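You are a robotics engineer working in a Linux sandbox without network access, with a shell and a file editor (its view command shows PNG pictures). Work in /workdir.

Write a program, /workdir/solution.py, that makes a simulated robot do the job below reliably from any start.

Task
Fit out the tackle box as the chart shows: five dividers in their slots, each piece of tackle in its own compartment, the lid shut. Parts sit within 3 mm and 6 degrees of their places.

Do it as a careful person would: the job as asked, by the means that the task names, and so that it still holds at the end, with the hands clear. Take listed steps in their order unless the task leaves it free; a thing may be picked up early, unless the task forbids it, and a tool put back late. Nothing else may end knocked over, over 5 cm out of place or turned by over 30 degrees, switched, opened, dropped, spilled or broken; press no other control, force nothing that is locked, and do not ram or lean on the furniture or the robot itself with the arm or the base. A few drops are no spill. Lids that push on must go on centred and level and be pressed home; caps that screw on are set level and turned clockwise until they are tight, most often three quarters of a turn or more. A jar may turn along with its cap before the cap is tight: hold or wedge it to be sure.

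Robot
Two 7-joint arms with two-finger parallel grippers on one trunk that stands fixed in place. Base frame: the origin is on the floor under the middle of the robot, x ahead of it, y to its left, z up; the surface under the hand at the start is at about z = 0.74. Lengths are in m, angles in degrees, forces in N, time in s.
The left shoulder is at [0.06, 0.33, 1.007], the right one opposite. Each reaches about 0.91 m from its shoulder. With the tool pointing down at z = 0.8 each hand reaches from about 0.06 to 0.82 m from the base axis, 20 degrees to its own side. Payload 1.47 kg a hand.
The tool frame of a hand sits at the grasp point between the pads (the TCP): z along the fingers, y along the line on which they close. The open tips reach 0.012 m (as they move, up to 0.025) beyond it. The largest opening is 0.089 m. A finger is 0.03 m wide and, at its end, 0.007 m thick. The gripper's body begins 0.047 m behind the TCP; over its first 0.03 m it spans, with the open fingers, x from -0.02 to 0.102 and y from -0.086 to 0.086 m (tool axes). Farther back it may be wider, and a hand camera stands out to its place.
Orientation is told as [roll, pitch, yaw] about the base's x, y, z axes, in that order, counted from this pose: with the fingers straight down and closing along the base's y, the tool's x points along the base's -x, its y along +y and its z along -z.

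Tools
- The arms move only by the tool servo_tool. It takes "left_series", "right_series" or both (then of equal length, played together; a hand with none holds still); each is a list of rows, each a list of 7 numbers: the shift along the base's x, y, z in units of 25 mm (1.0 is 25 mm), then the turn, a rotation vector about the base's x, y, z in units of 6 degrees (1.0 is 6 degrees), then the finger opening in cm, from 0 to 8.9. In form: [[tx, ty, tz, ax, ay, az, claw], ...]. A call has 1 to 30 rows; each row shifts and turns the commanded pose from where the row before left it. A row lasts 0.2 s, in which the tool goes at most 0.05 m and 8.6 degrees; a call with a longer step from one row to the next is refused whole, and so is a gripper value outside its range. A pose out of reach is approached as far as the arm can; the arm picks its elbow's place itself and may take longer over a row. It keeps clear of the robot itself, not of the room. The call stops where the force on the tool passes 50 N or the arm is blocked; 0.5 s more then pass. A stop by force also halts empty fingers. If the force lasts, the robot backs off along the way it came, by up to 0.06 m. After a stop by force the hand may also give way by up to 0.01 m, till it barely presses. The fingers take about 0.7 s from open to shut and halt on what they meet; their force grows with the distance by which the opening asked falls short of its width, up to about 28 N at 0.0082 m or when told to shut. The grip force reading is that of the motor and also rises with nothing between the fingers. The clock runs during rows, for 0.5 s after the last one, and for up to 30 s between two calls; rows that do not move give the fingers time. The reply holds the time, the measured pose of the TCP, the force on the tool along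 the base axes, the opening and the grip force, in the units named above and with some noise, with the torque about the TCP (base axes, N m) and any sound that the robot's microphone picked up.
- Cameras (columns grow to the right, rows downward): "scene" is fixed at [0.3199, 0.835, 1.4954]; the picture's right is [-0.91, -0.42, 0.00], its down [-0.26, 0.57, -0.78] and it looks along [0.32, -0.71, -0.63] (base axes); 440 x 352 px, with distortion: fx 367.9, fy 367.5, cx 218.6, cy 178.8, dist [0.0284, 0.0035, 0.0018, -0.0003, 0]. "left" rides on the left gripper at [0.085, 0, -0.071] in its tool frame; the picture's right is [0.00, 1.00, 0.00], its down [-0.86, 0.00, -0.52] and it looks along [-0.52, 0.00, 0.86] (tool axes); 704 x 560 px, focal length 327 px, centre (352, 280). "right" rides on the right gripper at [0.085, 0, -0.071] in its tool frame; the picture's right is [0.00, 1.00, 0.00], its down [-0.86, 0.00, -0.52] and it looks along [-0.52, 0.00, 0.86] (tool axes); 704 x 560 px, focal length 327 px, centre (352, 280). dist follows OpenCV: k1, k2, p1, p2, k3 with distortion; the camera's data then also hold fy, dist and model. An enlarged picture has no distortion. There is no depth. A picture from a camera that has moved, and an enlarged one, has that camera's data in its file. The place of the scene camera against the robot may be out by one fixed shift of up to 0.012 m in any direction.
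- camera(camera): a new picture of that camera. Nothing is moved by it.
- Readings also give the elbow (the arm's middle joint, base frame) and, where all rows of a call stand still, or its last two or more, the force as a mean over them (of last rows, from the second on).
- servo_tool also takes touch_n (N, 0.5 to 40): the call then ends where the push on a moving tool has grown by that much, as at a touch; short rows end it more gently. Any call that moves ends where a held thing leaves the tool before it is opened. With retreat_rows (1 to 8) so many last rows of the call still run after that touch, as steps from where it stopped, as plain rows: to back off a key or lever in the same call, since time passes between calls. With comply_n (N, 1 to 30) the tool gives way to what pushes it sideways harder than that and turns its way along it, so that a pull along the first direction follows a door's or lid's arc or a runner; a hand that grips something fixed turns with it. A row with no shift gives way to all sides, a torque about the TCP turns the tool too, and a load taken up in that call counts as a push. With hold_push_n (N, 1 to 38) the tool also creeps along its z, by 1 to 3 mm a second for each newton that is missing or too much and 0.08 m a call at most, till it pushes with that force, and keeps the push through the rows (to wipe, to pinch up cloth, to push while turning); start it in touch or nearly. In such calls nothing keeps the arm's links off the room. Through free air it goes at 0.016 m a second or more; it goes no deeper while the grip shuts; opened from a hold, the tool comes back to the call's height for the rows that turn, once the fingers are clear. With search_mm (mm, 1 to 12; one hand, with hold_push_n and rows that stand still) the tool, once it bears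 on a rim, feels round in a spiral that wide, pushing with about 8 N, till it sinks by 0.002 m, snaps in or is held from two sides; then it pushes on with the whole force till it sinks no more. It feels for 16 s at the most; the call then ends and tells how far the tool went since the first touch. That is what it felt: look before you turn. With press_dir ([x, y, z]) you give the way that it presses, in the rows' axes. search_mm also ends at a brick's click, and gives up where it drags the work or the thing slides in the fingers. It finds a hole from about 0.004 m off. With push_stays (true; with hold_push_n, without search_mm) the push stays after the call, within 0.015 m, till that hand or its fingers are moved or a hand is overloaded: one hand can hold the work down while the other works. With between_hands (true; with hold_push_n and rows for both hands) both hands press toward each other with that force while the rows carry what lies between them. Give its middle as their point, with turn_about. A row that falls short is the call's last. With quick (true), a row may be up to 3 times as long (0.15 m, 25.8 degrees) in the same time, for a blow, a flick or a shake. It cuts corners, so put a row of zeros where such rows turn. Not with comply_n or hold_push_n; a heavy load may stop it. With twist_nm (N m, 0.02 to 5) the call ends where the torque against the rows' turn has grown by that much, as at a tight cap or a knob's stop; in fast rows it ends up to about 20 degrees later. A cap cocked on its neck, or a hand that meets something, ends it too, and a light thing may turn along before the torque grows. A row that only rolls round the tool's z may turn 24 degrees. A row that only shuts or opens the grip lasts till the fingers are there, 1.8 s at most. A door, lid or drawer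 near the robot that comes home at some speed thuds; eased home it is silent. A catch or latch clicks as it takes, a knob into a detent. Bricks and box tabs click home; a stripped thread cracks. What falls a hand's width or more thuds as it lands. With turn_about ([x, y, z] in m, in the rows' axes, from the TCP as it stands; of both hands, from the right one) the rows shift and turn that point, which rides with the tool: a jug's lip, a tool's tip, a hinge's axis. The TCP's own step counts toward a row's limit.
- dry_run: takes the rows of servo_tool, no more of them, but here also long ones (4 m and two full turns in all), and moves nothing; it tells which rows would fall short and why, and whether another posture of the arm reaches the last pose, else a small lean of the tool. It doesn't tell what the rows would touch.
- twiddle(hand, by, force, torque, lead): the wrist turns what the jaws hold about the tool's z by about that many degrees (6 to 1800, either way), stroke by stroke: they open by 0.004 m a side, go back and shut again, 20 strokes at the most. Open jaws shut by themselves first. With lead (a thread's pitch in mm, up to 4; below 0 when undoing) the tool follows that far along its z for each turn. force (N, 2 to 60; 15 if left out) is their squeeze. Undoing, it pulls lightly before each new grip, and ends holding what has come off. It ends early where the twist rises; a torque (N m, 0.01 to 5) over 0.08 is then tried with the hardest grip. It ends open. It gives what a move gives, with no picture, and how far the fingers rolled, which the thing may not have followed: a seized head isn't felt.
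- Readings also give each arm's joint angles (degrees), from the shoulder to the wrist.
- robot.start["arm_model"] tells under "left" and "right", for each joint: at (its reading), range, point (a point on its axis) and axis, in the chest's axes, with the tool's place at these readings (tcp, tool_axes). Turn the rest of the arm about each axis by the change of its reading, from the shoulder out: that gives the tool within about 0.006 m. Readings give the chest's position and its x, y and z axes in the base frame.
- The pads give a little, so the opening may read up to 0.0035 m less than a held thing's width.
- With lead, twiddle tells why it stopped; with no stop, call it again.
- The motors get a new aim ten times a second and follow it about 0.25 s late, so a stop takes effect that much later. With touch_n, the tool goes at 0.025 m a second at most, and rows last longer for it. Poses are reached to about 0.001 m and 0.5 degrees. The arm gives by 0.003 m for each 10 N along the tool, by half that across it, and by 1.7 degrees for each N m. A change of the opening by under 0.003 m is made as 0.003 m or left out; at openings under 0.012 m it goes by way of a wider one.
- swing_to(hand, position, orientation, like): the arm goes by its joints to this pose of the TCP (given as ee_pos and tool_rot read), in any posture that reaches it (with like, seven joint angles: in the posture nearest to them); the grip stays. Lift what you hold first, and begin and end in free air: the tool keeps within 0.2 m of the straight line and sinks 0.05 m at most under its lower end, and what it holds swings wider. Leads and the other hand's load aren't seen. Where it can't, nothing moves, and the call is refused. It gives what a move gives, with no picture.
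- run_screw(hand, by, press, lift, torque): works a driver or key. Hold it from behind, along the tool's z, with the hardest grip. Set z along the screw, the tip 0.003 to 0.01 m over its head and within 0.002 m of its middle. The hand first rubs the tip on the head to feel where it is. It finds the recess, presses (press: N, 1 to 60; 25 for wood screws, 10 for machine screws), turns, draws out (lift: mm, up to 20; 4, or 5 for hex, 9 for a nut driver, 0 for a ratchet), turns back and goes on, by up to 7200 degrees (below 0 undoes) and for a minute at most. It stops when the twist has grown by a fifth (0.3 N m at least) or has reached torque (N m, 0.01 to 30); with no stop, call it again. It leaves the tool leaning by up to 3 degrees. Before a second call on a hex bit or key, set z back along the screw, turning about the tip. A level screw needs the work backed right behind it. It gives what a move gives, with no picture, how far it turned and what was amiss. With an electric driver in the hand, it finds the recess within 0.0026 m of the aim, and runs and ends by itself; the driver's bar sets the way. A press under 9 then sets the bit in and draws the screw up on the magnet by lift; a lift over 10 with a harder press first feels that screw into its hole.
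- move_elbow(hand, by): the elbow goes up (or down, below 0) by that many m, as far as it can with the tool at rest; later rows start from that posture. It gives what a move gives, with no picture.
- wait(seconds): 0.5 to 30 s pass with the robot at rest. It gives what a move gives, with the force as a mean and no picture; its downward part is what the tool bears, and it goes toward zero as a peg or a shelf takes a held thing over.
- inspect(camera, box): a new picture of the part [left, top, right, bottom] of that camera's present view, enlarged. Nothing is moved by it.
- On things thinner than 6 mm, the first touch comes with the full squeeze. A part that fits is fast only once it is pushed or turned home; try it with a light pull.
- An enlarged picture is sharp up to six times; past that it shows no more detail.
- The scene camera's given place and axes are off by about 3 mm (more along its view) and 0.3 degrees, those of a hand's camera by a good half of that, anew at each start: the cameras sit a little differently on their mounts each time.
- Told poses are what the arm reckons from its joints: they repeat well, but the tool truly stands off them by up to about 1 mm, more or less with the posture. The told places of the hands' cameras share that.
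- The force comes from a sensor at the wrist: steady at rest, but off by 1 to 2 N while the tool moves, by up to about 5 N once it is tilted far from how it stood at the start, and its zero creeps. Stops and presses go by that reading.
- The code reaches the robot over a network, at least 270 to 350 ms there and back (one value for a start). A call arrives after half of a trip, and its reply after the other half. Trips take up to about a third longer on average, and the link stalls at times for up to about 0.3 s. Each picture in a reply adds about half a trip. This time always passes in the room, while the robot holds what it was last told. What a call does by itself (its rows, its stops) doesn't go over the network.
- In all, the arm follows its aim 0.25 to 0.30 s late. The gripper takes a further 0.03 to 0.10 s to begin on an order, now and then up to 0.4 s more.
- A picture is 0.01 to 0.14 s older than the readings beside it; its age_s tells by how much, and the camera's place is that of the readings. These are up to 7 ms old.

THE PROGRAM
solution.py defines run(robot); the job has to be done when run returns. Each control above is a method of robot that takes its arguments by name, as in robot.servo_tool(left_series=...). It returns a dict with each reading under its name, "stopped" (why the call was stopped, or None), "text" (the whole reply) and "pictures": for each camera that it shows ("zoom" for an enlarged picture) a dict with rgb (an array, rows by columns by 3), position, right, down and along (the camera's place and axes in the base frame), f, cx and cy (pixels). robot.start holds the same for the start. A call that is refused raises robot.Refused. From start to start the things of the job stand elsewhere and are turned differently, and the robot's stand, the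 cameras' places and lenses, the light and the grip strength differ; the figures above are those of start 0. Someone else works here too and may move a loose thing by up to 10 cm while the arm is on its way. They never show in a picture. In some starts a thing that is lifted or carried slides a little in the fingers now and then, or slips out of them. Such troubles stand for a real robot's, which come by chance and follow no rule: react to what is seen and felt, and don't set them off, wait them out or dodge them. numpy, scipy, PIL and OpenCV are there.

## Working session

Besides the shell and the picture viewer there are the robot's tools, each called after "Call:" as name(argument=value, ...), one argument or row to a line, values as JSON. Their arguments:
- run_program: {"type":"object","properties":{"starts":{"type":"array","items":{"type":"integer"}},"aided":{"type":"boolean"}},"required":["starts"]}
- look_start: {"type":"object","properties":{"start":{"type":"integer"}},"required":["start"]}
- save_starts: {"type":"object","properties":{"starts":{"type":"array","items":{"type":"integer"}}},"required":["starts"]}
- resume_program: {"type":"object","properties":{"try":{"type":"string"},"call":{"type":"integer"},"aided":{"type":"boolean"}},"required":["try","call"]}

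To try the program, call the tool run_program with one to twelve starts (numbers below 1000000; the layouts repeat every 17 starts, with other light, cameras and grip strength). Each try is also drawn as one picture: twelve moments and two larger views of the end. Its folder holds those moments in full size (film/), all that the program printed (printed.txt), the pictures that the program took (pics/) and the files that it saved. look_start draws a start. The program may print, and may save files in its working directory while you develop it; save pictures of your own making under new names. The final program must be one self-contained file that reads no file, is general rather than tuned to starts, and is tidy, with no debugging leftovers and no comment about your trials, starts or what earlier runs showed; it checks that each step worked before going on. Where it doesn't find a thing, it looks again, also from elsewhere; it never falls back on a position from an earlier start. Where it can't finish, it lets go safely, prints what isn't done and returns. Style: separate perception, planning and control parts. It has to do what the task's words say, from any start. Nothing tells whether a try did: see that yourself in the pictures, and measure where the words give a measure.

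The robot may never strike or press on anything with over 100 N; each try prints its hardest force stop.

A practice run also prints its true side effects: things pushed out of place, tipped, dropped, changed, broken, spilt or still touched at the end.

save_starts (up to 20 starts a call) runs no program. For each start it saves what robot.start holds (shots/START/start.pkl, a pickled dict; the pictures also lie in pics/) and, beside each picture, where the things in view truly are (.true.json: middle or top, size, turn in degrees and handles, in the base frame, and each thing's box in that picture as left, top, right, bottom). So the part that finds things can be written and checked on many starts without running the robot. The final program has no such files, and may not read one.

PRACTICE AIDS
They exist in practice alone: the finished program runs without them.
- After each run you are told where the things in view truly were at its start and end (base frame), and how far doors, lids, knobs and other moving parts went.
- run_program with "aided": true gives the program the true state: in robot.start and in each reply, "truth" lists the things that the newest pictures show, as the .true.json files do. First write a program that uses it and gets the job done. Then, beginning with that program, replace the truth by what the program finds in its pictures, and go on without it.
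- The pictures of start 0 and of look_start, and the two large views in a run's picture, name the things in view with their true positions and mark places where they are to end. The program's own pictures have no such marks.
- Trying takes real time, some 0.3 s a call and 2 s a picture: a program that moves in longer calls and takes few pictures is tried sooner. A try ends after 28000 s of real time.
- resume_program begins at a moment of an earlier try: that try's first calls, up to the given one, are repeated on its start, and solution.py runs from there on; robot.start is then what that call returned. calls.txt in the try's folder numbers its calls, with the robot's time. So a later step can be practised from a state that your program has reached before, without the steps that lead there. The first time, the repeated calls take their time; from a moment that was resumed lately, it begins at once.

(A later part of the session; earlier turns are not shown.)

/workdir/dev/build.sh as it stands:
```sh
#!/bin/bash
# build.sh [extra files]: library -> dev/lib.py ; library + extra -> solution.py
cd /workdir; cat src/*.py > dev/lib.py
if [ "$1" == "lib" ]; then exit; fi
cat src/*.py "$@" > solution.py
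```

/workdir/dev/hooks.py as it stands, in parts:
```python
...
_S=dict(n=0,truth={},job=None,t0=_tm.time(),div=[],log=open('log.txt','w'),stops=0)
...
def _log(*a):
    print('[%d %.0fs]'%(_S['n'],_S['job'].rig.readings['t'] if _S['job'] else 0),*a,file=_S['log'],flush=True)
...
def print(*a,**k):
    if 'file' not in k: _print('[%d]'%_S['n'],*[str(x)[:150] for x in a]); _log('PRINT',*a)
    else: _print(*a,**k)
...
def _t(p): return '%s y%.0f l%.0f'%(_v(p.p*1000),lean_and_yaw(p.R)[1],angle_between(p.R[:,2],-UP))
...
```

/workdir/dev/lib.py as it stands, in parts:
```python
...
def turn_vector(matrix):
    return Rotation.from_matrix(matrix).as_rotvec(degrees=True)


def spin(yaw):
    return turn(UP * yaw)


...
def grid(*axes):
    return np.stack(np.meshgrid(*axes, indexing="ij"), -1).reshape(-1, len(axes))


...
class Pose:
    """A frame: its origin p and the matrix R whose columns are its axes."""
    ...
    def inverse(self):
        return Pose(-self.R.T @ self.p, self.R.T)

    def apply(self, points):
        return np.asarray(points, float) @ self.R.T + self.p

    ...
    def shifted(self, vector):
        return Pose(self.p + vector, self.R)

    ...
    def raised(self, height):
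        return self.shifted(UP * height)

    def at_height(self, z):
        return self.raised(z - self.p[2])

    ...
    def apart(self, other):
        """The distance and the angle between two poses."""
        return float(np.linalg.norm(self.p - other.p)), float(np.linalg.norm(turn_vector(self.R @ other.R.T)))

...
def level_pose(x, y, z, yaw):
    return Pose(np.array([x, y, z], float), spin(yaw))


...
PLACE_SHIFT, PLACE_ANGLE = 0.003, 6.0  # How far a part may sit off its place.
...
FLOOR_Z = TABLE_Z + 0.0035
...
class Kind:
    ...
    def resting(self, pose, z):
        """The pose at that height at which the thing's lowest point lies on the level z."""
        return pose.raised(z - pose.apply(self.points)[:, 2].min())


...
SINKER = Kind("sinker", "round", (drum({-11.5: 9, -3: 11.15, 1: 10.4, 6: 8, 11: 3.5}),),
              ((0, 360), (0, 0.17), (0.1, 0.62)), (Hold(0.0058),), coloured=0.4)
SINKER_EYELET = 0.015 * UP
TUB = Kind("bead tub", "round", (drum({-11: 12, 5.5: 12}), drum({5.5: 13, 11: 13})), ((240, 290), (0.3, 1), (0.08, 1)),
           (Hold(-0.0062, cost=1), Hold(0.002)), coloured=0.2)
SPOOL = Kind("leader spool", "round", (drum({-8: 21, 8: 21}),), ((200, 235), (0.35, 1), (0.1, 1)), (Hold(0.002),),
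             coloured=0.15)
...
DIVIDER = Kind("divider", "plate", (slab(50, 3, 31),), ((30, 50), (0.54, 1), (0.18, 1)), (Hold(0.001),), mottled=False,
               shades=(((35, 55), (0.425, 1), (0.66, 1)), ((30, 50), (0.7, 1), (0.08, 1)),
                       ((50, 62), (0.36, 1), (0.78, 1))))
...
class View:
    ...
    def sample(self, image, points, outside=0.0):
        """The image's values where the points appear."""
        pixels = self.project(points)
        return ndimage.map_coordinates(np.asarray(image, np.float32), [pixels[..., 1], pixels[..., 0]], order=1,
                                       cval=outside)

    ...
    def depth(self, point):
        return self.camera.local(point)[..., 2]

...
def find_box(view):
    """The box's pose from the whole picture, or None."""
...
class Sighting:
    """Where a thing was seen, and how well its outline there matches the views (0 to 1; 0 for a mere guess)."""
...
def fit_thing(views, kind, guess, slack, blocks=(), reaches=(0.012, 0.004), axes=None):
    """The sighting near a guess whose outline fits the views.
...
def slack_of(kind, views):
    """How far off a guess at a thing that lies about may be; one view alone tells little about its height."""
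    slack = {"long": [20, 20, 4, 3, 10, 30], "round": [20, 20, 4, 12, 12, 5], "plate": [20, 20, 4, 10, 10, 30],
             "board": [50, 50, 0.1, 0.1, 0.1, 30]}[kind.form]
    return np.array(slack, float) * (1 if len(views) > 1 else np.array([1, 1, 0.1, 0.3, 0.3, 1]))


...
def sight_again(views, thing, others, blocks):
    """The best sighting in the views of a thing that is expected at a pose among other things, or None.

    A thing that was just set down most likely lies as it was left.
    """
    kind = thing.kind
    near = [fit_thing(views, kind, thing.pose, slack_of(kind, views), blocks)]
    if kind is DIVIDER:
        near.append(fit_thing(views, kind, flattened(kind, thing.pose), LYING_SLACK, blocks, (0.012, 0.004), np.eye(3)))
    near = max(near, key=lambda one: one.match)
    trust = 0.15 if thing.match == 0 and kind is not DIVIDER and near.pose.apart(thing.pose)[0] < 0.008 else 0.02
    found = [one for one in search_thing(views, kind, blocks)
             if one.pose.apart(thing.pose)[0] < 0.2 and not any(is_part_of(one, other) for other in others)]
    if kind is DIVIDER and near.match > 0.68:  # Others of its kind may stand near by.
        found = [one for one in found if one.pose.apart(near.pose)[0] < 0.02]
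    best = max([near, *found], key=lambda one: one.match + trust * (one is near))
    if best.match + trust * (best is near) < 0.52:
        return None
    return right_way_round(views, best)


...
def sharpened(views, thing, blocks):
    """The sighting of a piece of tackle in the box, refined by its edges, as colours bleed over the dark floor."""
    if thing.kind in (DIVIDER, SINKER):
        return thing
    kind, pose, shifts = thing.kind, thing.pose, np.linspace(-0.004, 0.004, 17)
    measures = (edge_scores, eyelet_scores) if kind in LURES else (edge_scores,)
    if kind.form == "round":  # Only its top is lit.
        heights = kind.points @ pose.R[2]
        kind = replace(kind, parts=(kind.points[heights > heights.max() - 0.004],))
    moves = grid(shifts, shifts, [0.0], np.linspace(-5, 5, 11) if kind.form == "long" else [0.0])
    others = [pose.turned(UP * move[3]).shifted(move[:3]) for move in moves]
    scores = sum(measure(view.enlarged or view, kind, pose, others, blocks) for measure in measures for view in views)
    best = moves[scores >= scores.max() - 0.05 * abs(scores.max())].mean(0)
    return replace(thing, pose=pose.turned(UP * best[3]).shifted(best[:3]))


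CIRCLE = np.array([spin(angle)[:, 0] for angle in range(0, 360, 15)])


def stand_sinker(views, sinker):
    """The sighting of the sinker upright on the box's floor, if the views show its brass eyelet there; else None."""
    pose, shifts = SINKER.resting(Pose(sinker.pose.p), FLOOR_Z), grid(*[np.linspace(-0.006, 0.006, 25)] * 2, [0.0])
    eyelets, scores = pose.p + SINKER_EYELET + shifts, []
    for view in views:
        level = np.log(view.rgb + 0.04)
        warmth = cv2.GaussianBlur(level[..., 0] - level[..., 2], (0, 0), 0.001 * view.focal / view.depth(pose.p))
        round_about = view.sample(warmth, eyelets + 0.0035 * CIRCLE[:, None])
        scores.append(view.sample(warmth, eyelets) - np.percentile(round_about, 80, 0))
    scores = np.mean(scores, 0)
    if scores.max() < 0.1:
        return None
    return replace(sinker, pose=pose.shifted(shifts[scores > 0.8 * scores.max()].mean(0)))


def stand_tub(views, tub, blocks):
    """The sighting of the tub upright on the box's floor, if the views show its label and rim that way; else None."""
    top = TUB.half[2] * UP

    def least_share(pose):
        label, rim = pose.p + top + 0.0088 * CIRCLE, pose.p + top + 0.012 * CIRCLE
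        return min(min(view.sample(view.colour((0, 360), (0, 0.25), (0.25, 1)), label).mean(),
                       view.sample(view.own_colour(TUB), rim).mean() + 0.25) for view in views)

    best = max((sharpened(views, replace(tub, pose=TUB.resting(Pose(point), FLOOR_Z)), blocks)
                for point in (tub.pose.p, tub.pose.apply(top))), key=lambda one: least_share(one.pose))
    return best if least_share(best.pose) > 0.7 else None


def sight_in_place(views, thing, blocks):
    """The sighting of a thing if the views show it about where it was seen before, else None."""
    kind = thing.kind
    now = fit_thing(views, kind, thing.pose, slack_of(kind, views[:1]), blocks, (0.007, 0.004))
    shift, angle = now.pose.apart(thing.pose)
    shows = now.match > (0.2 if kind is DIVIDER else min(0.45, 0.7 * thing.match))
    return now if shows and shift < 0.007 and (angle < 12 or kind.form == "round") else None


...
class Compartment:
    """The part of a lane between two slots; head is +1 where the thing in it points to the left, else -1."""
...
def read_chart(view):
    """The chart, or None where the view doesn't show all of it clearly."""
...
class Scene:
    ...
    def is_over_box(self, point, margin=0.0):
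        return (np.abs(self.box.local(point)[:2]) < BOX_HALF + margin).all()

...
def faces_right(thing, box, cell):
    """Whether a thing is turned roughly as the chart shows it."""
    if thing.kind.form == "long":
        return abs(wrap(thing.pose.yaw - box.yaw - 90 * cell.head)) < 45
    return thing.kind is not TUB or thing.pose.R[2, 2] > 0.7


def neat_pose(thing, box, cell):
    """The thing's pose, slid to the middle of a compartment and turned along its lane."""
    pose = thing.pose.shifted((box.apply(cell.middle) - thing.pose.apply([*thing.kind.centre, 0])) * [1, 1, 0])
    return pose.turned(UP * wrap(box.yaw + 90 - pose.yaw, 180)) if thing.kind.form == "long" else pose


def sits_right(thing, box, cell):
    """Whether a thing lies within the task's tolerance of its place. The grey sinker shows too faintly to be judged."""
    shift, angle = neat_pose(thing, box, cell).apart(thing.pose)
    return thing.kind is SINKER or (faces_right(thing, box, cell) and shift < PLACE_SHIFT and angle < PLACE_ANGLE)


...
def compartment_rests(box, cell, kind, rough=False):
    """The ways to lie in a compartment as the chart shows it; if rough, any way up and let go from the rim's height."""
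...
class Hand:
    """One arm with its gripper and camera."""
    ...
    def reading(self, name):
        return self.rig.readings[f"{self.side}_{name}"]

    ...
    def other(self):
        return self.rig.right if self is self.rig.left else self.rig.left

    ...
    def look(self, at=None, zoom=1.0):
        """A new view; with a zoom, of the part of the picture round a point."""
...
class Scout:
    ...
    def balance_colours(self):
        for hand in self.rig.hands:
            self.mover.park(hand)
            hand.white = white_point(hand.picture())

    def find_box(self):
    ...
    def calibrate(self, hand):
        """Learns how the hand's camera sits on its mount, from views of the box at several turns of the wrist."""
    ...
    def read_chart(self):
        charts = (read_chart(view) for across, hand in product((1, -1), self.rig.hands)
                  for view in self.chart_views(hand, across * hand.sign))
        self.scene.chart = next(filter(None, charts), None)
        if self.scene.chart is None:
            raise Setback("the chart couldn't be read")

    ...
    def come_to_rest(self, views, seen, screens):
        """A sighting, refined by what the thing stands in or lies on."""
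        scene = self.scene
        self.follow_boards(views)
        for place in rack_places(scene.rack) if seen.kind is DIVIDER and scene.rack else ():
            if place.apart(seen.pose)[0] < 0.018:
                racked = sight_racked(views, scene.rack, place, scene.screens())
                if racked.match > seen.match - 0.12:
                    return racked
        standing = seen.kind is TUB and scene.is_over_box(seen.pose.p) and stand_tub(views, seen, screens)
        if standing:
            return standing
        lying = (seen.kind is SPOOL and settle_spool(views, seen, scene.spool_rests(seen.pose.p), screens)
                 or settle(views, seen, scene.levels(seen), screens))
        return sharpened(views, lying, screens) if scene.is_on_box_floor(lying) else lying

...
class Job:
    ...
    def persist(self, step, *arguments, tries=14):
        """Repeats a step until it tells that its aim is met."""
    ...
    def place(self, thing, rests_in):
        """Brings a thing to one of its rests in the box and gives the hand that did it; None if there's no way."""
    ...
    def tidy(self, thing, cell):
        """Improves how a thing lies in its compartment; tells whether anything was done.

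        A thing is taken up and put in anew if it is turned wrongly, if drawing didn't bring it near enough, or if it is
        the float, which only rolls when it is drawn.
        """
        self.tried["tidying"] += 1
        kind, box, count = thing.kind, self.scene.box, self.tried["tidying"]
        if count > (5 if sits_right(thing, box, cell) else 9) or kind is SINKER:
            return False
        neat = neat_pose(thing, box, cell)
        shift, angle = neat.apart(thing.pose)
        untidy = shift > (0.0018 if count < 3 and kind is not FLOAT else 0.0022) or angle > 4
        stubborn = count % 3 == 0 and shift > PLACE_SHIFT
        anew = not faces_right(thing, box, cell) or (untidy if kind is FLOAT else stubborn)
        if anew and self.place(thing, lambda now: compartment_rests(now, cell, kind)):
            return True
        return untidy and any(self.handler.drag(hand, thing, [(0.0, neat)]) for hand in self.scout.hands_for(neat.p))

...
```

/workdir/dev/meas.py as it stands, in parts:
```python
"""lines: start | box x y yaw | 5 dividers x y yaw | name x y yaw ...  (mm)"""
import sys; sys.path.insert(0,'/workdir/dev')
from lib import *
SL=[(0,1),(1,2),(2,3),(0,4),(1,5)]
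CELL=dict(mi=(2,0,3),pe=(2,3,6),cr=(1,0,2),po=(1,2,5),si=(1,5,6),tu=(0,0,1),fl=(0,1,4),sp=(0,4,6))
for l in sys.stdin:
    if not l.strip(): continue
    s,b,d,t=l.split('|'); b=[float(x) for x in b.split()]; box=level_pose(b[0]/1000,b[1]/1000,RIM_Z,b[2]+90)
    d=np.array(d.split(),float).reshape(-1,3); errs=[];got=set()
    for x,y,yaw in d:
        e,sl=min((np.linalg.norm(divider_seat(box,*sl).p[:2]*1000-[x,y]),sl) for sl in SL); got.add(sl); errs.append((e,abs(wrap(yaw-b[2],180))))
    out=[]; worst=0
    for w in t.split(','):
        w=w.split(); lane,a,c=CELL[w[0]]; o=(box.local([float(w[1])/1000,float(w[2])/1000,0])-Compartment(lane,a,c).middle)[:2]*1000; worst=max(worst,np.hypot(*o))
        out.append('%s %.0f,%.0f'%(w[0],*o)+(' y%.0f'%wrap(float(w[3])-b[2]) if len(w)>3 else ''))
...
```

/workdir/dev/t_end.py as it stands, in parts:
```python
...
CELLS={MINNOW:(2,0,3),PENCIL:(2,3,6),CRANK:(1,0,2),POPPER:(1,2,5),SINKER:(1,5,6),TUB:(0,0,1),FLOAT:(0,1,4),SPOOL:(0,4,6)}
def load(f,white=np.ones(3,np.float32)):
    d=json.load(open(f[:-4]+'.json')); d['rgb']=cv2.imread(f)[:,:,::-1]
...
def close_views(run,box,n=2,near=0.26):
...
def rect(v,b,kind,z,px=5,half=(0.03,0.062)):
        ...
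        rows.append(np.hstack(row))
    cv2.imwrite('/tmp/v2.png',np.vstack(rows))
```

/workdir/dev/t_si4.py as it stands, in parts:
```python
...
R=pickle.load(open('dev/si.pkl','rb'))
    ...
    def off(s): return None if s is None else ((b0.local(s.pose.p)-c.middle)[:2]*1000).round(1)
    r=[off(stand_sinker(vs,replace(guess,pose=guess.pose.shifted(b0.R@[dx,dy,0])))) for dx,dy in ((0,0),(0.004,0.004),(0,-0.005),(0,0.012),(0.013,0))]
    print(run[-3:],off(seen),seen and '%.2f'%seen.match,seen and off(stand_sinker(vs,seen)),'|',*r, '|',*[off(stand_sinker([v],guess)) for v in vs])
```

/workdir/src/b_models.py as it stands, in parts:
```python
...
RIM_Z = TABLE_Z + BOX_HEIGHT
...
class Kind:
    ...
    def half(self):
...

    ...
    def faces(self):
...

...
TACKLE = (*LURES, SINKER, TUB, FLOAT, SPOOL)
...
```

```bash
cd /workdir && python3 - <<'E'
def sub(f,a,b):
    s=open(f).read(); assert s.count(a)==1,(f,a); open(f,'w').write(s.replace(a,b))
s=open('src/e_things.py').read()
i,j=s.index('def stand_sinker'),s.index('def stand_tub')
s=s[:i]+'''def stand_sinker(views, thing):
    """The sighting of a thing if it is the sinker on the box's floor and the views show its brass eyelet; else None."""
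    pose, shifts = SINKER.resting(Pose(thing.pose.p), FLOOR_Z), grid(*[np.linspace(-0.008, 0.008, 33)] * 2, [0.0])
    if thing.kind is not SINKER or pose.apart(thing.pose)[0] > 0.002:
        return None
    eyelets, scores = pose.p + SINKER_EYELET + shifts, np.inf
    for view in views:
        level = np.log(view.rgb + 0.04)
        warmth = cv2.GaussianBlur(level[..., 0] - level[..., 2], (0, 0), 0.001 * view.focal / view.depth(pose.p))
        round_about = np.percentile(view.sample(warmth, eyelets + 0.0035 * CIRCLE[:, None]), 80, 0)
        scores = np.minimum(scores, view.sample(warmth, eyelets) - round_about)
    if scores.max() < 0.09:
        return None
    return Sighting(SINKER, pose.shifted(shifts[scores > 0.8 * scores.max()].mean(0)), 0.7, tuple(views))


'''+s[j:]
open('src/e_things.py','w').write(s)
sub('src/e_things.py','''    kind = thing.kind
    near = [fit_thing(views, kind, thing.pose, slack_of(kind, views), blocks)]
''','''    kind, standing = thing.kind, stand_sinker(views, thing)
    if standing:
        return standing
    near = [fit_thing(views, kind, thing.pose, slack_of(kind, views), blocks)]
''')
sub('src/e_things.py','''    if thing.kind in (DIVIDER, SINKER):
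        return thing
''','''    if thing.kind in (DIVIDER, SINKER):
        return stand_sinker(views, thing) or thing
''')
sub('src/e_things.py','''    now = fit_thing(views, kind, thing.pose, slack_of(kind, views[:1]), blocks, (0.007, 0.004))
''','''    now = (stand_sinker(views, thing)
           or fit_thing(views, kind, thing.pose, slack_of(kind, views[:1]), blocks, (0.007, 0.004)))
''')
sub('src/n_scout.py','''        standing = seen.kind is TUB and scene.is_over_box(seen.pose.p) and stand_tub(views, seen, screens)
''','''        standing = scene.is_over_box(seen.pose.p) and (stand_tub(views, seen, screens) if seen.kind is TUB
                                                       else stand_sinker(views, seen))
''')
sub('src/k_scene.py','''    """Whether a thing lies within the task's tolerance of its place. The grey sinker shows too faintly to be judged."""
    shift, angle = neat_pose(thing, box, cell).apart(thing.pose)
    return thing.kind is SINKER or (faces_right(thing, box, cell) and shift < PLACE_SHIFT and angle < PLACE_ANGLE)
''','''    """Whether a thing lies within the task's tolerance of its place."""
    shift, angle = neat_pose(thing, box, cell).apart(thing.pose)
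    return faces_right(thing, box, cell) and shift < PLACE_SHIFT and angle < PLACE_ANGLE
''')
sub('src/k_scene.py',"return thing.kind is not TUB or thing.pose.R[2, 2] > 0.7","return thing.kind is SPOOL or thing.pose.R[2, 2] > 0.7")
sub('src/q_job.py',"if count > (5 if sits_right(thing, box, cell) else 9) or kind is SINKER:","if count > (5 if sits_right(thing, box, cell) else 9):")
E
dev/build.sh lib; sed -i 's/^    if scores.max() < 0.09:/    SC.append(round(float(scores.max()),2))\n&/; s/^CIRCLE = /SC=[]\n&/' dev/lib.py; cat >> dev/t_si4.py <<'E'
    out.append(list(SC)); SC.clear()
out=np.array([o[-7:] for o in out]); print(out.min(0),out.max(0)); print(np.sort(out[:,0])[:8]); print(np.sort(out[:,3])[-8:],np.sort(out[:,4])[-8:])
E
sed -i 's/(0,0.012),(0.013,0)/(0,0.014),(0.014,0)/' dev/t_si4.py; python3 dev/t_si4.py | tail -22; dev/build.sh lib
```

```text
456 [ 0.  -0.1] 0.70 [0.  0.1] | [ 0.  -0.1] [0.  0.1] [-0.1 -0.1] None None | [-0.1 -0.1] [0.1 0. ]
457 [0.2 1.2] 0.70 [0.2 1.3] | [0.2 1.2] [0.2 1.3] [0.3 1.4] [-1.6 20.2] None | [0.2 1.2] [0.2 1.1]
458 [ 0.6 -0.3] 0.70 [ 0.6 -0.6] | [ 0.6 -0.3] [ 0.5 -0.5] [ 0.6 -0.4] None None | [ 0.6 -0.3] [ 0.  -0.4]
459 [-0.1  0.2] 0.70 [-0.1  0.2] | [-0.1  0.2] [-0.2  0.1] [-0.2  0.3] None None | [-0.1  0.2] [ 0.5 -0.2]
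460 [-0.1 -1.1] 0.70 [-0.1 -1.1] | [-0.1 -1.1] [-0.2 -1.1] [-0.1 -1.1] None None | [-0.1 -1.1] [-0.2 -1.1]
461 [ 0.8 -0.5] 0.70 [ 0.9 -0.6] | [ 0.8 -0.5] [ 0.7 -0.6] [ 0.9 -0.6] None None | [ 0.8 -0.6] [ 0.7 -0.6]
463 [-0.  -0.5] 0.70 [-0.  -0.5] | [-0.  -0.5] [ 0.2 -0.4] [ 0.  -0.4] [-4.1 19.3] None | [-0.2 -0.4] [ 0.6 -0.6]
464 [-0.  -0.7] 0.70 [ 0.1 -0.7] | [-0.  -0.7] [-0.  -0.8] [ 0.1 -0.8] [ 6.  19.6] None | [ 0.2 -0.8] [-0.  -0.7]
465 [ 0.7 -0.6] 0.70 [ 0.6 -0.4] | [ 0.7 -0.6] [ 0.5 -0.5] [ 0.5 -0.5] None None | [ 0.7 -0.6] [ 0.8 -0.4]
466 [ 0.4 -2.5] 0.70 [ 0.4 -2.5] | [ 0.4 -2.5] [ 0.4 -2.4] [ 0.4 -2.4] None None | [ 0.5 -2.4] [-0.1 -2.6]
467 [-0.3 -1. ] 0.70 [-0.3 -1. ] | [-0.3 -1. ] [-0.2 -1.1] [-0.4 -0.9] None None | [-0.3 -0.9] [-0.1 -1. ]
468 [0.4 0.3] 0.70 [0.5 0.1] | [0.4 0.3] [0.5 0.1] [0.5 0.3] None None | [0.4 0.3] [0.2 0.2]
469 [0.3 0.1] 0.70 [0.3 0.1] | [0.3 0.1] [0.3 0.1] [0.2 0. ] None None | [0.2 0.2] [0.3 0.1]
470 [-0.  -3.4] 0.70 [-0.  -3.4] | [-0.  -3.4] [-0.1 -3.3] [-0.  -3.3] None None | [-0.1 -2.9] [-0.1 -3.5]
471 [0.5 0.3] 0.70 [0.6 0.3] | [0.5 0.3] [0.8 0.4] [0.7 0.3] None None | [0.6 0.3] [-0.2  0.2]
472 [ 0.5 -0.2] 0.70 [ 0.5 -0.1] | [ 0.5 -0.2] [ 0.5 -0.1] [ 0.4 -0.1] None None | [ 0.5 -0.2] [0.2 0. ]
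473 [-0.3 -0.4] 0.70 [-0.2 -0.4] | [-0.3 -0.4] [-0.3 -0.5] [-0.3 -0.5] None None | [-0.3 -0.4] [0.3 0. ]
474 [0.4 0.4] 0.70 [0.4 0.5] | [0.4 0.4] [0.5 0.4] [0.4 0.4] [ 0.8 20.3] None | [0.4 0.4] [0.2 0.1]
475 [ 0.6 -0.9] 0.70 [ 0.5 -1.1] | [ 0.6 -0.9] [ 0.6 -1.1] [ 0.6 -1. ] None None | [ 0.6 -0.9] [ 0.  -0.9]
[ 0.15  0.16  0.01 -0.01  0.03  0.15  0.15] [0.38 0.38 0.32 0.15 0.39 0.4  0.49]
[0.15 0.17 0.19 0.21 0.22 0.22 0.22 0.22]
[0.03 0.03 0.03 0.03 0.04 0.05 0.14 0.15] [0.34 0.34 0.34 0.34 0.35 0.36 0.36 0.39]
```

```bash
cd /workdir && cat > dev/t_si5.py <<'E'
from t_end import *
import pickle
R=pickle.load(open('dev/si.pkl','rb')); c=Compartment(*CELLS[SINKER]); D=[]
for run,o in R:
    vs=[]; b0=Pose(*o[0][1:]).at_height(RIM_Z)
    for f,p,M in o[:2]:
        v=load(f); v.camera=b0@Pose(p,M).inverse()@v.camera; vs.append(v)
        level=np.log(v.rgb+0.04); v.w=cv2.GaussianBlur(level[...,0]-level[...,2],(0,0),0.001*v.focal/0.19)
    D.append((vs,b0))
shifts=grid(*[np.linspace(-0.008,0.008,33)]*2,[0.0])
for rad,pc,k in ((0.0035,80,0),(0.0035,90,0),(0.003,90,0),(0.0035,70,0.7),(0.003,80,0.5),(0.003,75,1.0)):
    res=[]
    for vs,b0 in D:
        row=[]
        for d in ((0,0,0),(0,0.018,0),(0,0.05,0),(-0.054,0.02,0)):
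            e=b0.apply(c.middle*[1,1,0]+d+[0,0,FLOOR_Z+0.0265-RIM_Z])+shifts; S=[]
            for v in vs:
                r=v.sample(v.w,e+rad*CIRCLE[:,None]); p=np.percentile(r,pc,0); S.append(v.sample(v.w,e)-p-k*(p-np.percentile(r,40,0)))
            row.append(np.min(S,0).max())
        res.append(row)
    res=np.array(res); print(rad,pc,k,np.sort(res[:,0])[:4].round(2),*[np.sort(res[:,i])[-3:].round(2) for i in (1,2,3)])
E
python3 dev/t_si5.py
```

```text
0.0035 80 0 [0.14 0.17 0.19 0.19] [0.14 0.14 0.15] [0.08 0.09 0.13] [0.01 0.01 0.03]
0.0035 90 0 [0.11 0.13 0.14 0.14] [0.08 0.1  0.11] [0.04 0.04 0.04] [0.01 0.01 0.01]
0.003 90 0 [0.12 0.13 0.14 0.14] [0.06 0.09 0.09] [0.03 0.03 0.03] [0.01 0.01 0.01]
0.0035 70 0.7 [0.13 0.17 0.18 0.18] [0.1  0.11 0.17] [0.04 0.04 0.05] [0.01 0.01 0.02]
0.003 80 0.5 [0.1  0.14 0.15 0.16] [0.03 0.07 0.08] [0.01 0.01 0.01] [0.01 0.01 0.01]
0.003 75 1.0 [0.11 0.14 0.15 0.16] [0.01 0.06 0.06] [0.01 0.01 0.01] [0.   0.   0.01]
```

```bash
cd /workdir && python3 - <<'E'
def sub(f,a,b):
    s=open(f).read(); assert s.count(a)==1,(f,a); open(f,'w').write(s.replace(a,b))
sub('src/e_things.py','''        round_about = np.percentile(view.sample(warmth, eyelets + 0.0035 * CIRCLE[:, None]), 80, 0)
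        scores = np.minimum(scores, view.sample(warmth, eyelets) - round_about)
    if scores.max() < 0.09:
''','''        low, high = np.percentile(view.sample(warmth, eyelets + 0.003 * CIRCLE[:, None]), (40, 75), 0)
        scores = np.minimum(scores, view.sample(warmth, eyelets) - high - (high - low))
    if scores.max() < 0.085:
''')
sub('src/e_things.py','''    """The sighting of a thing if it is the sinker on the box's floor and the views show its brass eyelet; else None."""
''','''    """The sighting of a thing if it is the sinker upright on the box's floor; else None.

    Its grey shows faintly there, but its brass eyelet is a warm spot in an even surround.
    """
''')
E
cat > dev/x46.py <<'E'

_S['keep']=False
def _main(job):
    sc=job.scene
    job.scout.balance_colours(); job.scout.find_box(); job.scout.calibrate(job.rig.left); job.scout.read_chart(); job.scout.calibrate(job.rig.right)
    sc.seated=set(sc.chart.slots)
    for k,c in sc.chart.compartments.items():
        sc.things.append(Sighting(k,compartment_rests(sc.box,c,k)[0].pose.raised(0) if k.form!='long' else k.resting(sc.box@Pose(c.middle,spin(90*c.head)),FLOOR_Z),0.0 if k is SINKER else 0.8))
    job.persist(job.pack,SINKER,False)
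E
dev/build.sh dev/hooks.py dev/x46.py; python3 dev/t_si4.py | tail -52 | cut -c1-90 | grep -c None
```

```text
1Traceback (most recent call last):
  File "/workdir/dev/t_si4.py", line 17, in <module>
    out.append(list(SC)); SC.clear()
                    ^^
NameError: name 'SC' is not defined
```

Call:
resume_program(
  try="064_start470",
  call=692,
  aided=true,
)

```text
start 470: the program ran to its end; ended at 1319 s after 50 calls; force stops 0; side effects: none; picture: runs/065_start470/film.png
truly, at the start (base frame, m): tackle box middle [0.638, -0.003, 0.758], turned -93.0 degrees; yellow divider middle [0.605, 0.333, 0.767], turned -91.0 degrees; yellow divider middle [0.604, 0.293, 0.767], turned -91.0 degrees; yellow divider middle [0.604, 0.253, 0.767], turned -91.0 degrees; yellow divider middle [0.603, 0.213, 0.767], turned -91.0 degrees; yellow divider middle [0.602, 0.173, 0.767], turned -91.0 degrees; green minnow lure middle [0.463, -0.209, 0.748], turned 131.0 degrees; pink pencil lure middle [0.614, -0.234, 0.76], turned -96.0 degrees; orange crank lure middle [0.591, -0.351, 0.76], turned -96.0 degrees; red popper lure middle [0.763, -0.297, 0.748], turned -96.0 degrees; bell sinker middle [0.644, -0.358, 0.763], turned -96.0 degrees; purple bead tub middle [0.448, -0.291, 0.751], turned -151.0 degrees; white float middle [0.486, -0.133, 0.748], turned 177.0 degrees; blue leader spool middle [0.736, -0.415, 0.758], turned 115.0 degrees; divider board middle [0.604, 0.253, 0.75], turned -91.0 degrees; tackle board middle [0.633, -0.286, 0.75], turned -96.0 degrees
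truly, at the end (base frame, m): tackle box middle [0.634, -0.003, 0.758], turned -92.0 degrees; green minnow lure middle [0.687, 0.051, 0.752], turned -92.0 degrees; divider board middle [0.603, 0.246, 0.75], turned -90.0 degrees; tackle board middle [0.633, -0.286, 0.75], turned -96.0 degrees
truly, parts that move: tackle box lid turns from 0 (shut) to 125 (open) degrees: 125 at the start, 125 to 125 on the way, 125 at the end
[39] drag sinker True 1 636,-98,843 y-180 l0 5s
END min -3,-1,1 y0 t0 | pen 2,-1,1 y1 t0 | cra -1,-1,1 y0 t0 | pop -0,-0,1 y-1 t0 | sin 1,-0,0 t0 | bea -0,-1,1 t0 | flo -1,-1,0 y1 t19 | lea 1,-2,1 t0 lid [125.0]
[50] Not done: the lid.
calls 50 t 1319.0 real 367
```

```bash
cd /workdir && grep ^459 dev/r059.txt | python3 dev/meas2.py | head -1; cat runs/059_start459/printed.txt; cat > dev/t_tu2.py <<'E'
from t_end import *
run,kn=sys.argv[1],sys.argv[2]; kind={k.name[:2]:k for k in TACKLE}[kn]
l=[l for l in open('dev/r%s.txt'%run[:3]) if l.startswith(run[-3:])][0]
b=[float(x) for x in l.split('|')[1].split()]; box=level_pose(b[0]/1000,b[1]/1000,RIM_Z,b[2]+90)
tiles=[]
for v,bb in close_views(run,box,int(sys.argv[3]))[::-1]:
    c=Compartment(*CELLS[kind])
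    if not v.faces(bb.apply(c.middle),0): continue
    im=rect(v,bb,kind,FLOOR_Z+float(sys.argv[4]),5,(0.03,0.03)); cv2.putText(im,v.name,(3,15),0,0.5,(255,255,255),1)
    for s in (-1,1): y=int(150+s*kind.half[1]*5000); cv2.line(im,(0,y),(300,y),(0,255,255),1)
    tiles.append(im[:300,:300])
while len(tiles)%5: tiles.append(tiles[0]*0)
cv2.imwrite('/tmp/v2.png',np.vstack([np.hstack(tiles[i:i+5]) for i in range(0,len(tiles),5)]))
E
python3 dev/t_tu2.py 059_start459 be 18 0.022
```

```text
459 5 div 0.7 1| mi 0.9,-0.3 y2|pe 0.7,0.7 y4|cr 0.0,0.2 y-0|po 0.2,0.7 y-0|si -0.2,0.5|tu -2.7,-1.5|fl -2.2,-0.7 y-2|sp -0.0,0.1 WORST 3.1
Setback: the divider slipped out.
Setback: the divider slipped out.
The tackle box is fitted out and shut.
```

View /tmp/v2.png

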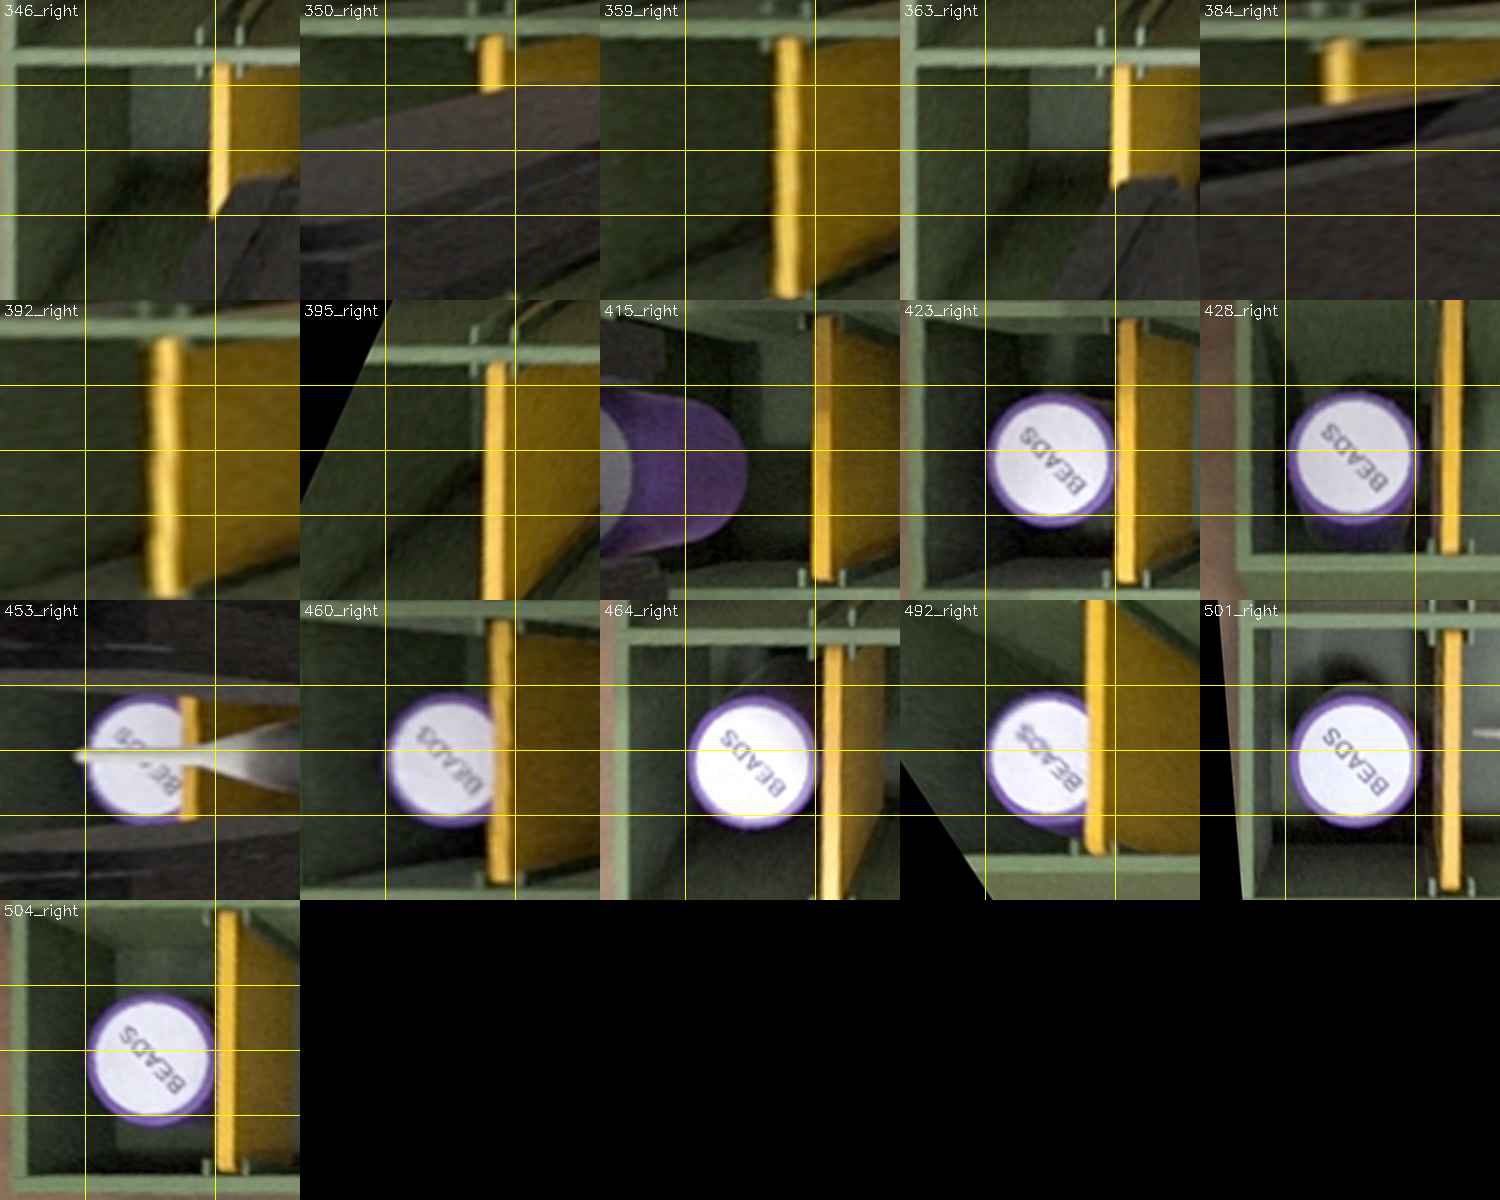

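```bash
cd /workdir && python3 - <<'E'
import json,glob,numpy as np
for run in ('064_start472','064_start467'):
    print(run)
    fs=sorted(glob.glob(f'runs/{run}/pics/*zoom.json'),key=lambda f:int(f.split('/')[-1].split('_')[0]))
    print([int(f.split('/')[-1].split('_')[0]) for f in fs][:45])
E
sed -n 1,260p runs/064_start472/calls.txt | awk '{printf "%s:%s:%s ",$1,$2,substr($4,1,3)}'
```

```text
064_start472
[74, 81, 88, 95, 132, 140, 153, 160, 166, 173, 206, 213, 229, 236, 251, 259, 272, 279, 306, 316, 320, 334, 339, 362, 369, 374, 395, 405, 409, 422, 426, 450, 458, 463, 475, 479, 505, 538, 546, 551, 563, 567, 578, 582, 604]
064_start467
[74, 83, 96, 104, 120, 128, 144, 150, 155, 161, 168, 203, 211, 224, 231, 255, 263, 267, 291, 298, 302, 315, 319, 332, 336, 349, 353, 374, 382, 386, 409, 416, 420, 463, 470, 476, 488, 493, 515, 522, 527, 545, 552, 557, 595]
1:2.4:ser 2:2.7:cam 3:4.9:ser 4:5.2:cam 5:8.4:ser 6:8.7:cam 7:11.4:ser 8:11.7:cam 9:14.7:ser 10:15.0:cam 11:18.1:ser 12:18.4:cam 13:24.5:ser 14:24.8:cam 15:27.9:ser 16:28.1:cam 17:30.7:ser 18:31.0:cam 19:33.2:ser 20:33.5:cam 21:35.8:ser 22:36.1:cam 23:38.2:ser 24:38.5:cam 25:53.4:ser 26:57.2:ser 27:57.5:cam 28:60.4:ser 29:60.7:cam 30:63.9:ser 31:64.2:cam 32:68.4:ser 33:68.7:cam 34:71.1:ser 35:71.4:cam 36:73.8:ser 37:74.1:cam 38:76.3:ser 39:76.6:cam 40:78.7:ser 41:79.0:cam 42:95.8:dry 43:102.7:ser 44:106.3:ser 45:106.5:dry 46:112.0:ser 47:112.2:cam 48:113.9:ser 49:116.1:ser 50:118.1:ser 51:119.5:ser 52:121.5:ser 53:124.4:ser 54:124.7:cam 55:126.9:ser 56:127.2:cam 57:127.7:cam 58:128.2:ins 59:133.6:ser 60:135.5:ser 61:136.6:ser 62:136.8:cam 63:137.4:cam 64:137.9:ins 65:143.0:ser 66:144.2:ser 67:145.2:ser 68:145.5:cam 69:146.0:cam 70:146.6:ins 71:150.8:ser 72:152.0:ser 73:153.0:ser 74:153.3:cam 75:153.8:cam 76:154.3:ins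 77:159.5:ser 78:160.7:ser 79:165.3:ser 80:167.7:ser 81:168.8:ser 82:170.7:ser 83:171.0:dry 84:172.8:ser 85:173.1:cam 86:173.6:dry 87:176.8:ser 88:177.1:cam 89:177.7:dry 90:179.5:ser 91:179.8:cam 92:182.2:dry 93:185.4:ser 94:185.7:cam 95:186.6:dry 96:188.0:ser 97:188.3:cam 98:189.8:ser 99:192.0:ser 100:194.0:ser 101:195.2:ser 102:197.2:ser 103:200.6:ser 104:200.9:cam 105:202.3:ser 106:202.6:cam 107:203.1:cam 108:203.7:ins 109:210.1:ser 110:211.7:ser 111:213.5:ser 112:215.1:ser 113:215.3:cam 114:215.9:cam 115:216.4:ins 116:216.9:dry 117:219.3:ser 118:219.6:cam 119:221.1:ser 120:223.3:ser 121:225.3:ser 122:226.8:ser 123:228.8:ser 124:231.0:ser 125:231.3:cam 126:231.8:cam 127:232.3:ins 128:236.8:ser 129:238.2:ser 130:239.2:ser 131:239.5:cam 132:240.0:cam 133:240.5:ins 134:245.0:ser 135:246.2:ser 136:247.2:ser 137:247.5:cam 138:248.0:cam 139:248.6:ins 140:253.3:ser 141:254.6:ser 142:255.6:ser 143:255.9:cam 144:256.4:cam 145:256.9:ins 146:259.9:ser 147:261.1:ser 148:265.4:ser 149:267.7:ser 150:268.9:ser 151:270.7:ser 152:271.0:dry 153:272.4:ser 154:272.7:cam 155:273.3:dry 156:276.7:ser 157:277.0:cam 158:277.6:dry 159:279.0:ser 160:279.3:cam 161:281.5:dry 162:284.7:ser 163:285.0:cam 164:285.9:dry 165:287.1:ser 166:287.4:cam 167:289.1:ser 168:291.3:ser 169:293.4:ser 170:294.8:ser 171:296.9:ser 172:300.3:ser 173:300.6:cam 174:301.1:cam 175:301.6:ins 176:308.0:ser 177:309.2:ser 178:311.0:ser 179:312.6:ser 180:312.9:cam 181:313.4:cam 182:313.9:ins 183:314.5:dry 184:317.1:ser 185:317.4:cam 186:319.0:ser 187:321.2:ser 188:323.4:ser 189:324.6:ser 190:326.6:ser 191:333.1:ser 192:333.4:cam 193:335.0:ser 194:335.3:cam 195:335.8:cam 196:336.4:ins 197:342.7:ser 198:343.9:ser 199:345.7:ser 200:347.3:ser 201:347.6:cam 202:348.1:cam 203:348.6:ins 204:349.1:dry 205:355.4:ser 206:355.6:cam 207:357.1:ser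 208:359.3:ser 209:361.5:ser 210:362.9:ser 211:364.9:ser 212:367.3:ser 213:367.6:cam 214:369.2:ser 215:369.5:cam 216:370.0:cam 217:370.6:ins 218:376.6:ser 219:377.8:ser 220:379.6:ser 221:381.2:ser 222:381.5:cam 223:382.0:cam 224:382.6:ins 225:383.1:dry 226:385.5:ser 227:385.8:cam 228:387.5:ser 229:389.7:ser 230:391.7:ser 231:393.1:ser 232:395.1:ser 233:397.4:ser 234:397.7:cam 235:398.2:cam 236:398.7:ins 237:405.1:ser 238:406.3:ser 239:408.1:ser 240:409.7:ser 241:410.0:cam 242:410.5:cam 243:411.0:ins 244:411.6:dry 245:413.8:ser 246:414.1:cam 247:414.9:dry 248:418.4:ser 249:418.7:cam 250:425.1:ser 251:429.4:swi 252:429.7:dry 253:434.9:ser 254:435.2:dry 255:442.0:ser 256:444.0:ser 257:444.3:cam 258:446.0:ser 259:448.2:ser 260:450.2:ser 
```

```bash
cd /workdir && cat > dev/x47.py <<'E'

_S['limit']=215
_mv=Hand.move
def _m2(self,*g,**k):
    r=_mv(self,*g,**k)
    if self.load is not None and self.load.kind is DIVIDER and k.get('touch_n')==6:
        sc=_S['job'].scene; d=sc.box.inverse()@self.pose@self.load.pose
        _log('ENTRY',r and r[:40],'div in box',(d.p*1000).round(1),turn_vector(d.R).round(1),'F',(np.array(self.reading('ft_force'))@sc.box.R).round(1),'T',self.reading('ft_torque'),'tool',_t(self.pose))
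        if r:
            self.look(); self.other.look((self.pose@self.load.pose).p,4.0)
    return r
Hand.move=_m2
def _verdict(job): pass
E
dev/build.sh dev/hooks.py dev/x47.py
```

```text
(no output)
```

Call:
run_program(
  starts=[472,467],
  aided=true,
)

```text
start 472: the program ran to its end; ended at 412 s after 221 calls; force stops 0; side effects: none; picture: runs/066_start472/film.png
truly, at the start (base frame, m): tackle box middle [0.635, 0.07, 0.758], turned -99.0 degrees; yellow divider middle [0.624, 0.396, 0.767], turned -89.0 degrees; yellow divider middle [0.624, 0.356, 0.767], turned -89.0 degrees; yellow divider middle [0.625, 0.316, 0.767], turned -89.0 degrees; yellow divider middle [0.625, 0.276, 0.767], turned -89.0 degrees; yellow divider middle [0.625, 0.236, 0.767], turned -89.0 degrees; green minnow lure middle [0.473, -0.232, 0.748], turned -120.0 degrees; pink pencil lure middle [0.588, -0.162, 0.76], turned -89.0 degrees; orange crank lure middle [0.579, -0.281, 0.76], turned -89.0 degrees; red popper lure middle [0.456, -0.044, 0.748], turned 119.0 degrees; bell sinker middle [0.632, -0.281, 0.763], turned -89.0 degrees; purple bead tub middle [0.702, -0.224, 0.763], turned -108.0 degrees; white float middle [0.709, -0.352, 0.748], turned -145.0 degrees; blue leader spool middle [0.518, -0.333, 0.758], turned 172.0 degrees; tackle board middle [0.614, -0.212, 0.75], turned -89.0 degrees; divider board middle [0.625, 0.316, 0.75], turned -89.0 degrees
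truly, at the end (base frame, m): tackle box middle [0.631, 0.065, 0.758], turned -98.0 degrees; yellow divider middle [0.588, 0.147, 0.759], turned -98.0 degrees; yellow divider middle [0.636, 0.103, 0.759], turned -98.0 degrees; yellow divider middle [0.684, 0.058, 0.759], turned 82.0 degrees; yellow divider middle [0.573, 0.035, 0.759], turned -98.0 degrees; yellow divider middle [0.62, -0.01, 0.759], turned -98.0 degrees; green minnow lure middle [0.693, 0.114, 0.752], turned -98.0 degrees; orange crank lure middle [0.579, -0.281, 0.76], turned -89.0 degrees; red popper lure middle [0.456, -0.044, 0.748], turned 119.0 degrees; bell sinker middle [0.632, -0.281, 0.763], turned -89.0 degrees; purple bead tub middle [0.702, -0.224, 0.763], turned -108.0 degrees; white float middle [0.709, -0.352, 0.748], turned -145.0 degrees; blue leader spool middle [0.518, -0.333, 0.758], turned 172.0 degrees; divider board middle [0.625, 0.306, 0.75], turned -89.0 degrees; tackle board middle [0.614, -0.212, 0.75], turned -89.0 degrees
truly, parts that move: tackle box lid turns from 0 (shut) to 125 (open) degrees: 125 at the start, 125 to 125 on the way, 125 at the end
[188] drag minnow True 1 693,119,836 y82 l0 5s
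ring_to_box
    self.mover.travel(hand, hover.shifted(-depth * box.R[:, 0]))
    ~~~~~~~~~~~~~~~~~^^^^^^^^^^^^^^^^^^^^^^^^^^^^^^^^^^^^^^^^^^^
  File "solution.py", line 2165, in travel
    stopped = hand.move(*route, gap=gap) if route else "it has no free way"
              ~~~~~~~~~^^^^^^^^^^^^^^^^^
  File "solution.py", line 3057, in _m2
    r=_mv(self,*g,**k)
  File "solution.py", line 2126, in move
    return self.play(poses, [self.asked_gap if gap is None else gap] * len(poses), **options)
           ~~~~~~~~~^^^^^^^^^^^^^^^^^^^^^^^^^^^^^^^^^^^^^^^^^^^^^^^^^^^^^^^^^^^^^^^^^^^^^^^^^
  File "solution.py", line 2119, in play
    reply = self.rig.call("servo_tool", **{f"{self.side}_series": rows}, **options)
  File "solution.py", line 2963, in _c
    if _S['n']==_S.get('limit',1150): raise KeyboardInterrupt
                                      ^^^^^^^^^^^^^^^^^^^^^^^
KeyboardInterrupt

[219] set down pencil 500,79,748
[222] Not done: the pencil; the crank; the popper; the sinker; the bead tub; the float; the leader spool; the lid.
calls 222 t 411.5 real 188

start 467: the program ran to its end; ended at 418 s after 217 calls; force stops 0; side effects: none; picture: runs/066_start467/film.png
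truly, at the start (base frame, m): tackle box middle [0.623, -0.016, 0.758], turned -89.0 degrees; yellow divider middle [0.603, 0.299, 0.767], turned -91.0 degrees; yellow divider middle [0.603, 0.259, 0.767], turned -91.0 degrees; yellow divider middle [0.603, 0.219, 0.767], turned -91.0 degrees; yellow divider middle [0.602, 0.179, 0.767], turned -91.0 degrees; yellow divider middle [0.602, 0.139, 0.767], turned -91.0 degrees; green minnow lure middle [0.513, -0.265, 0.76], turned -79.0 degrees; pink pencil lure middle [0.59, -0.285, 0.76], turned -90.0 degrees; orange crank lure middle [0.58, -0.404, 0.76], turned -90.0 degrees; red popper lure middle [0.479, -0.083, 0.748], turned 19.0 degrees; bell sinker middle [0.633, -0.405, 0.763], turned -90.0 degrees; purple bead tub middle [0.463, -0.46, 0.751], turned 123.0 degrees; white float middle [0.697, -0.477, 0.748], turned -146.0 degrees; blue leader spool middle [0.764, -0.367, 0.748], turned 70.0 degrees; tackle board middle [0.615, -0.335, 0.75], turned -90.0 degrees; divider board middle [0.603, 0.219, 0.75], turned -91.0 degrees
truly, at the end (base frame, m): tackle box middle [0.62, -0.018, 0.758], turned -88.0 degrees; yellow divider middle [0.564, 0.056, 0.759], turned -87.0 degrees; yellow divider middle [0.619, 0.02, 0.759], turned -87.0 degrees; yellow divider middle [0.674, -0.016, 0.759], turned 91.0 degrees; yellow divider middle [0.567, -0.057, 0.759], turned -88.0 degrees; yellow divider middle [0.622, -0.093, 0.759], turned 92.0 degrees; green minnow lure middle [0.67, 0.042, 0.752], turned -88.0 degrees; pink pencil lure middle [0.59, -0.285, 0.76], turned -90.0 degrees; orange crank lure middle [0.58, -0.404, 0.76], turned -90.0 degrees; red popper lure middle [0.479, -0.083, 0.748], turned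 19.0 degrees; bell sinker middle [0.633, -0.405, 0.763], turned -90.0 degrees; purple bead tub middle [0.463, -0.46, 0.751], turned 123.0 degrees; white float middle [0.697, -0.477, 0.748], turned -146.0 degrees; blue leader spool middle [0.764, -0.367, 0.748], turned 70.0 degrees; tackle board middle [0.615, -0.335, 0.75], turned -90.0 degrees; divider board middle [0.603, 0.211, 0.75], turned -91.0 degrees
truly, parts that move: tackle box lid turns from 0 (shut) to 125 (open) degrees: 125 at the start, 125 to 125 on the way, 125 at the end
[190] drag minnow True 1 672,55,838 y2 l15 5s
[208] drag minnow True 1 666,61,840 y-46 l21 6s
s(hand, lambda: thing.pose.p, thing), 4):
                ~~~~~~^^^^^^^^^^^^^^^^^^^^^^^^^^^^^^^^^^^^^^^^^^^^^^^^^^^^^^^^
  File "solution.py", line 2264, in close_views
    yield self.check_box(hand)[0] if scene.is_over_box(point, 0.06) else hand.look()
          ~~~~~~~~~~~~~~^^^^^^
  File "solution.py", line 2327, in check_box
    view = hand.look()
  File "solution.py", line 2975, in _l
    v=_look(self,at,zoom); sc=_S['job'].scene; v.n=_S['n']; v.truth=_S.get('last')
  File "solution.py", line 2097, in look
    picture = self.picture()
  File "solution.py", line 2092, in picture
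    return self.rig.call("camera", camera=self.side)["pictures"][self.side]
           ~~~~~~~~~~~~~^^^^^^^^^^^^^^^^^^^^^^^^^^^^
  File "solution.py", line 2963, in _c
    if _S['n']==_S.get('limit',1150): raise KeyboardInterrupt
                                      ^^^^^^^^^^^^^^^^^^^^^^^
KeyboardInterrupt

[218] Not done: the minnow; the pencil; the crank; the popper; the sinker; the bead tub; the float; the leader spool; the lid.
calls 218 t 417.9 real 195
```

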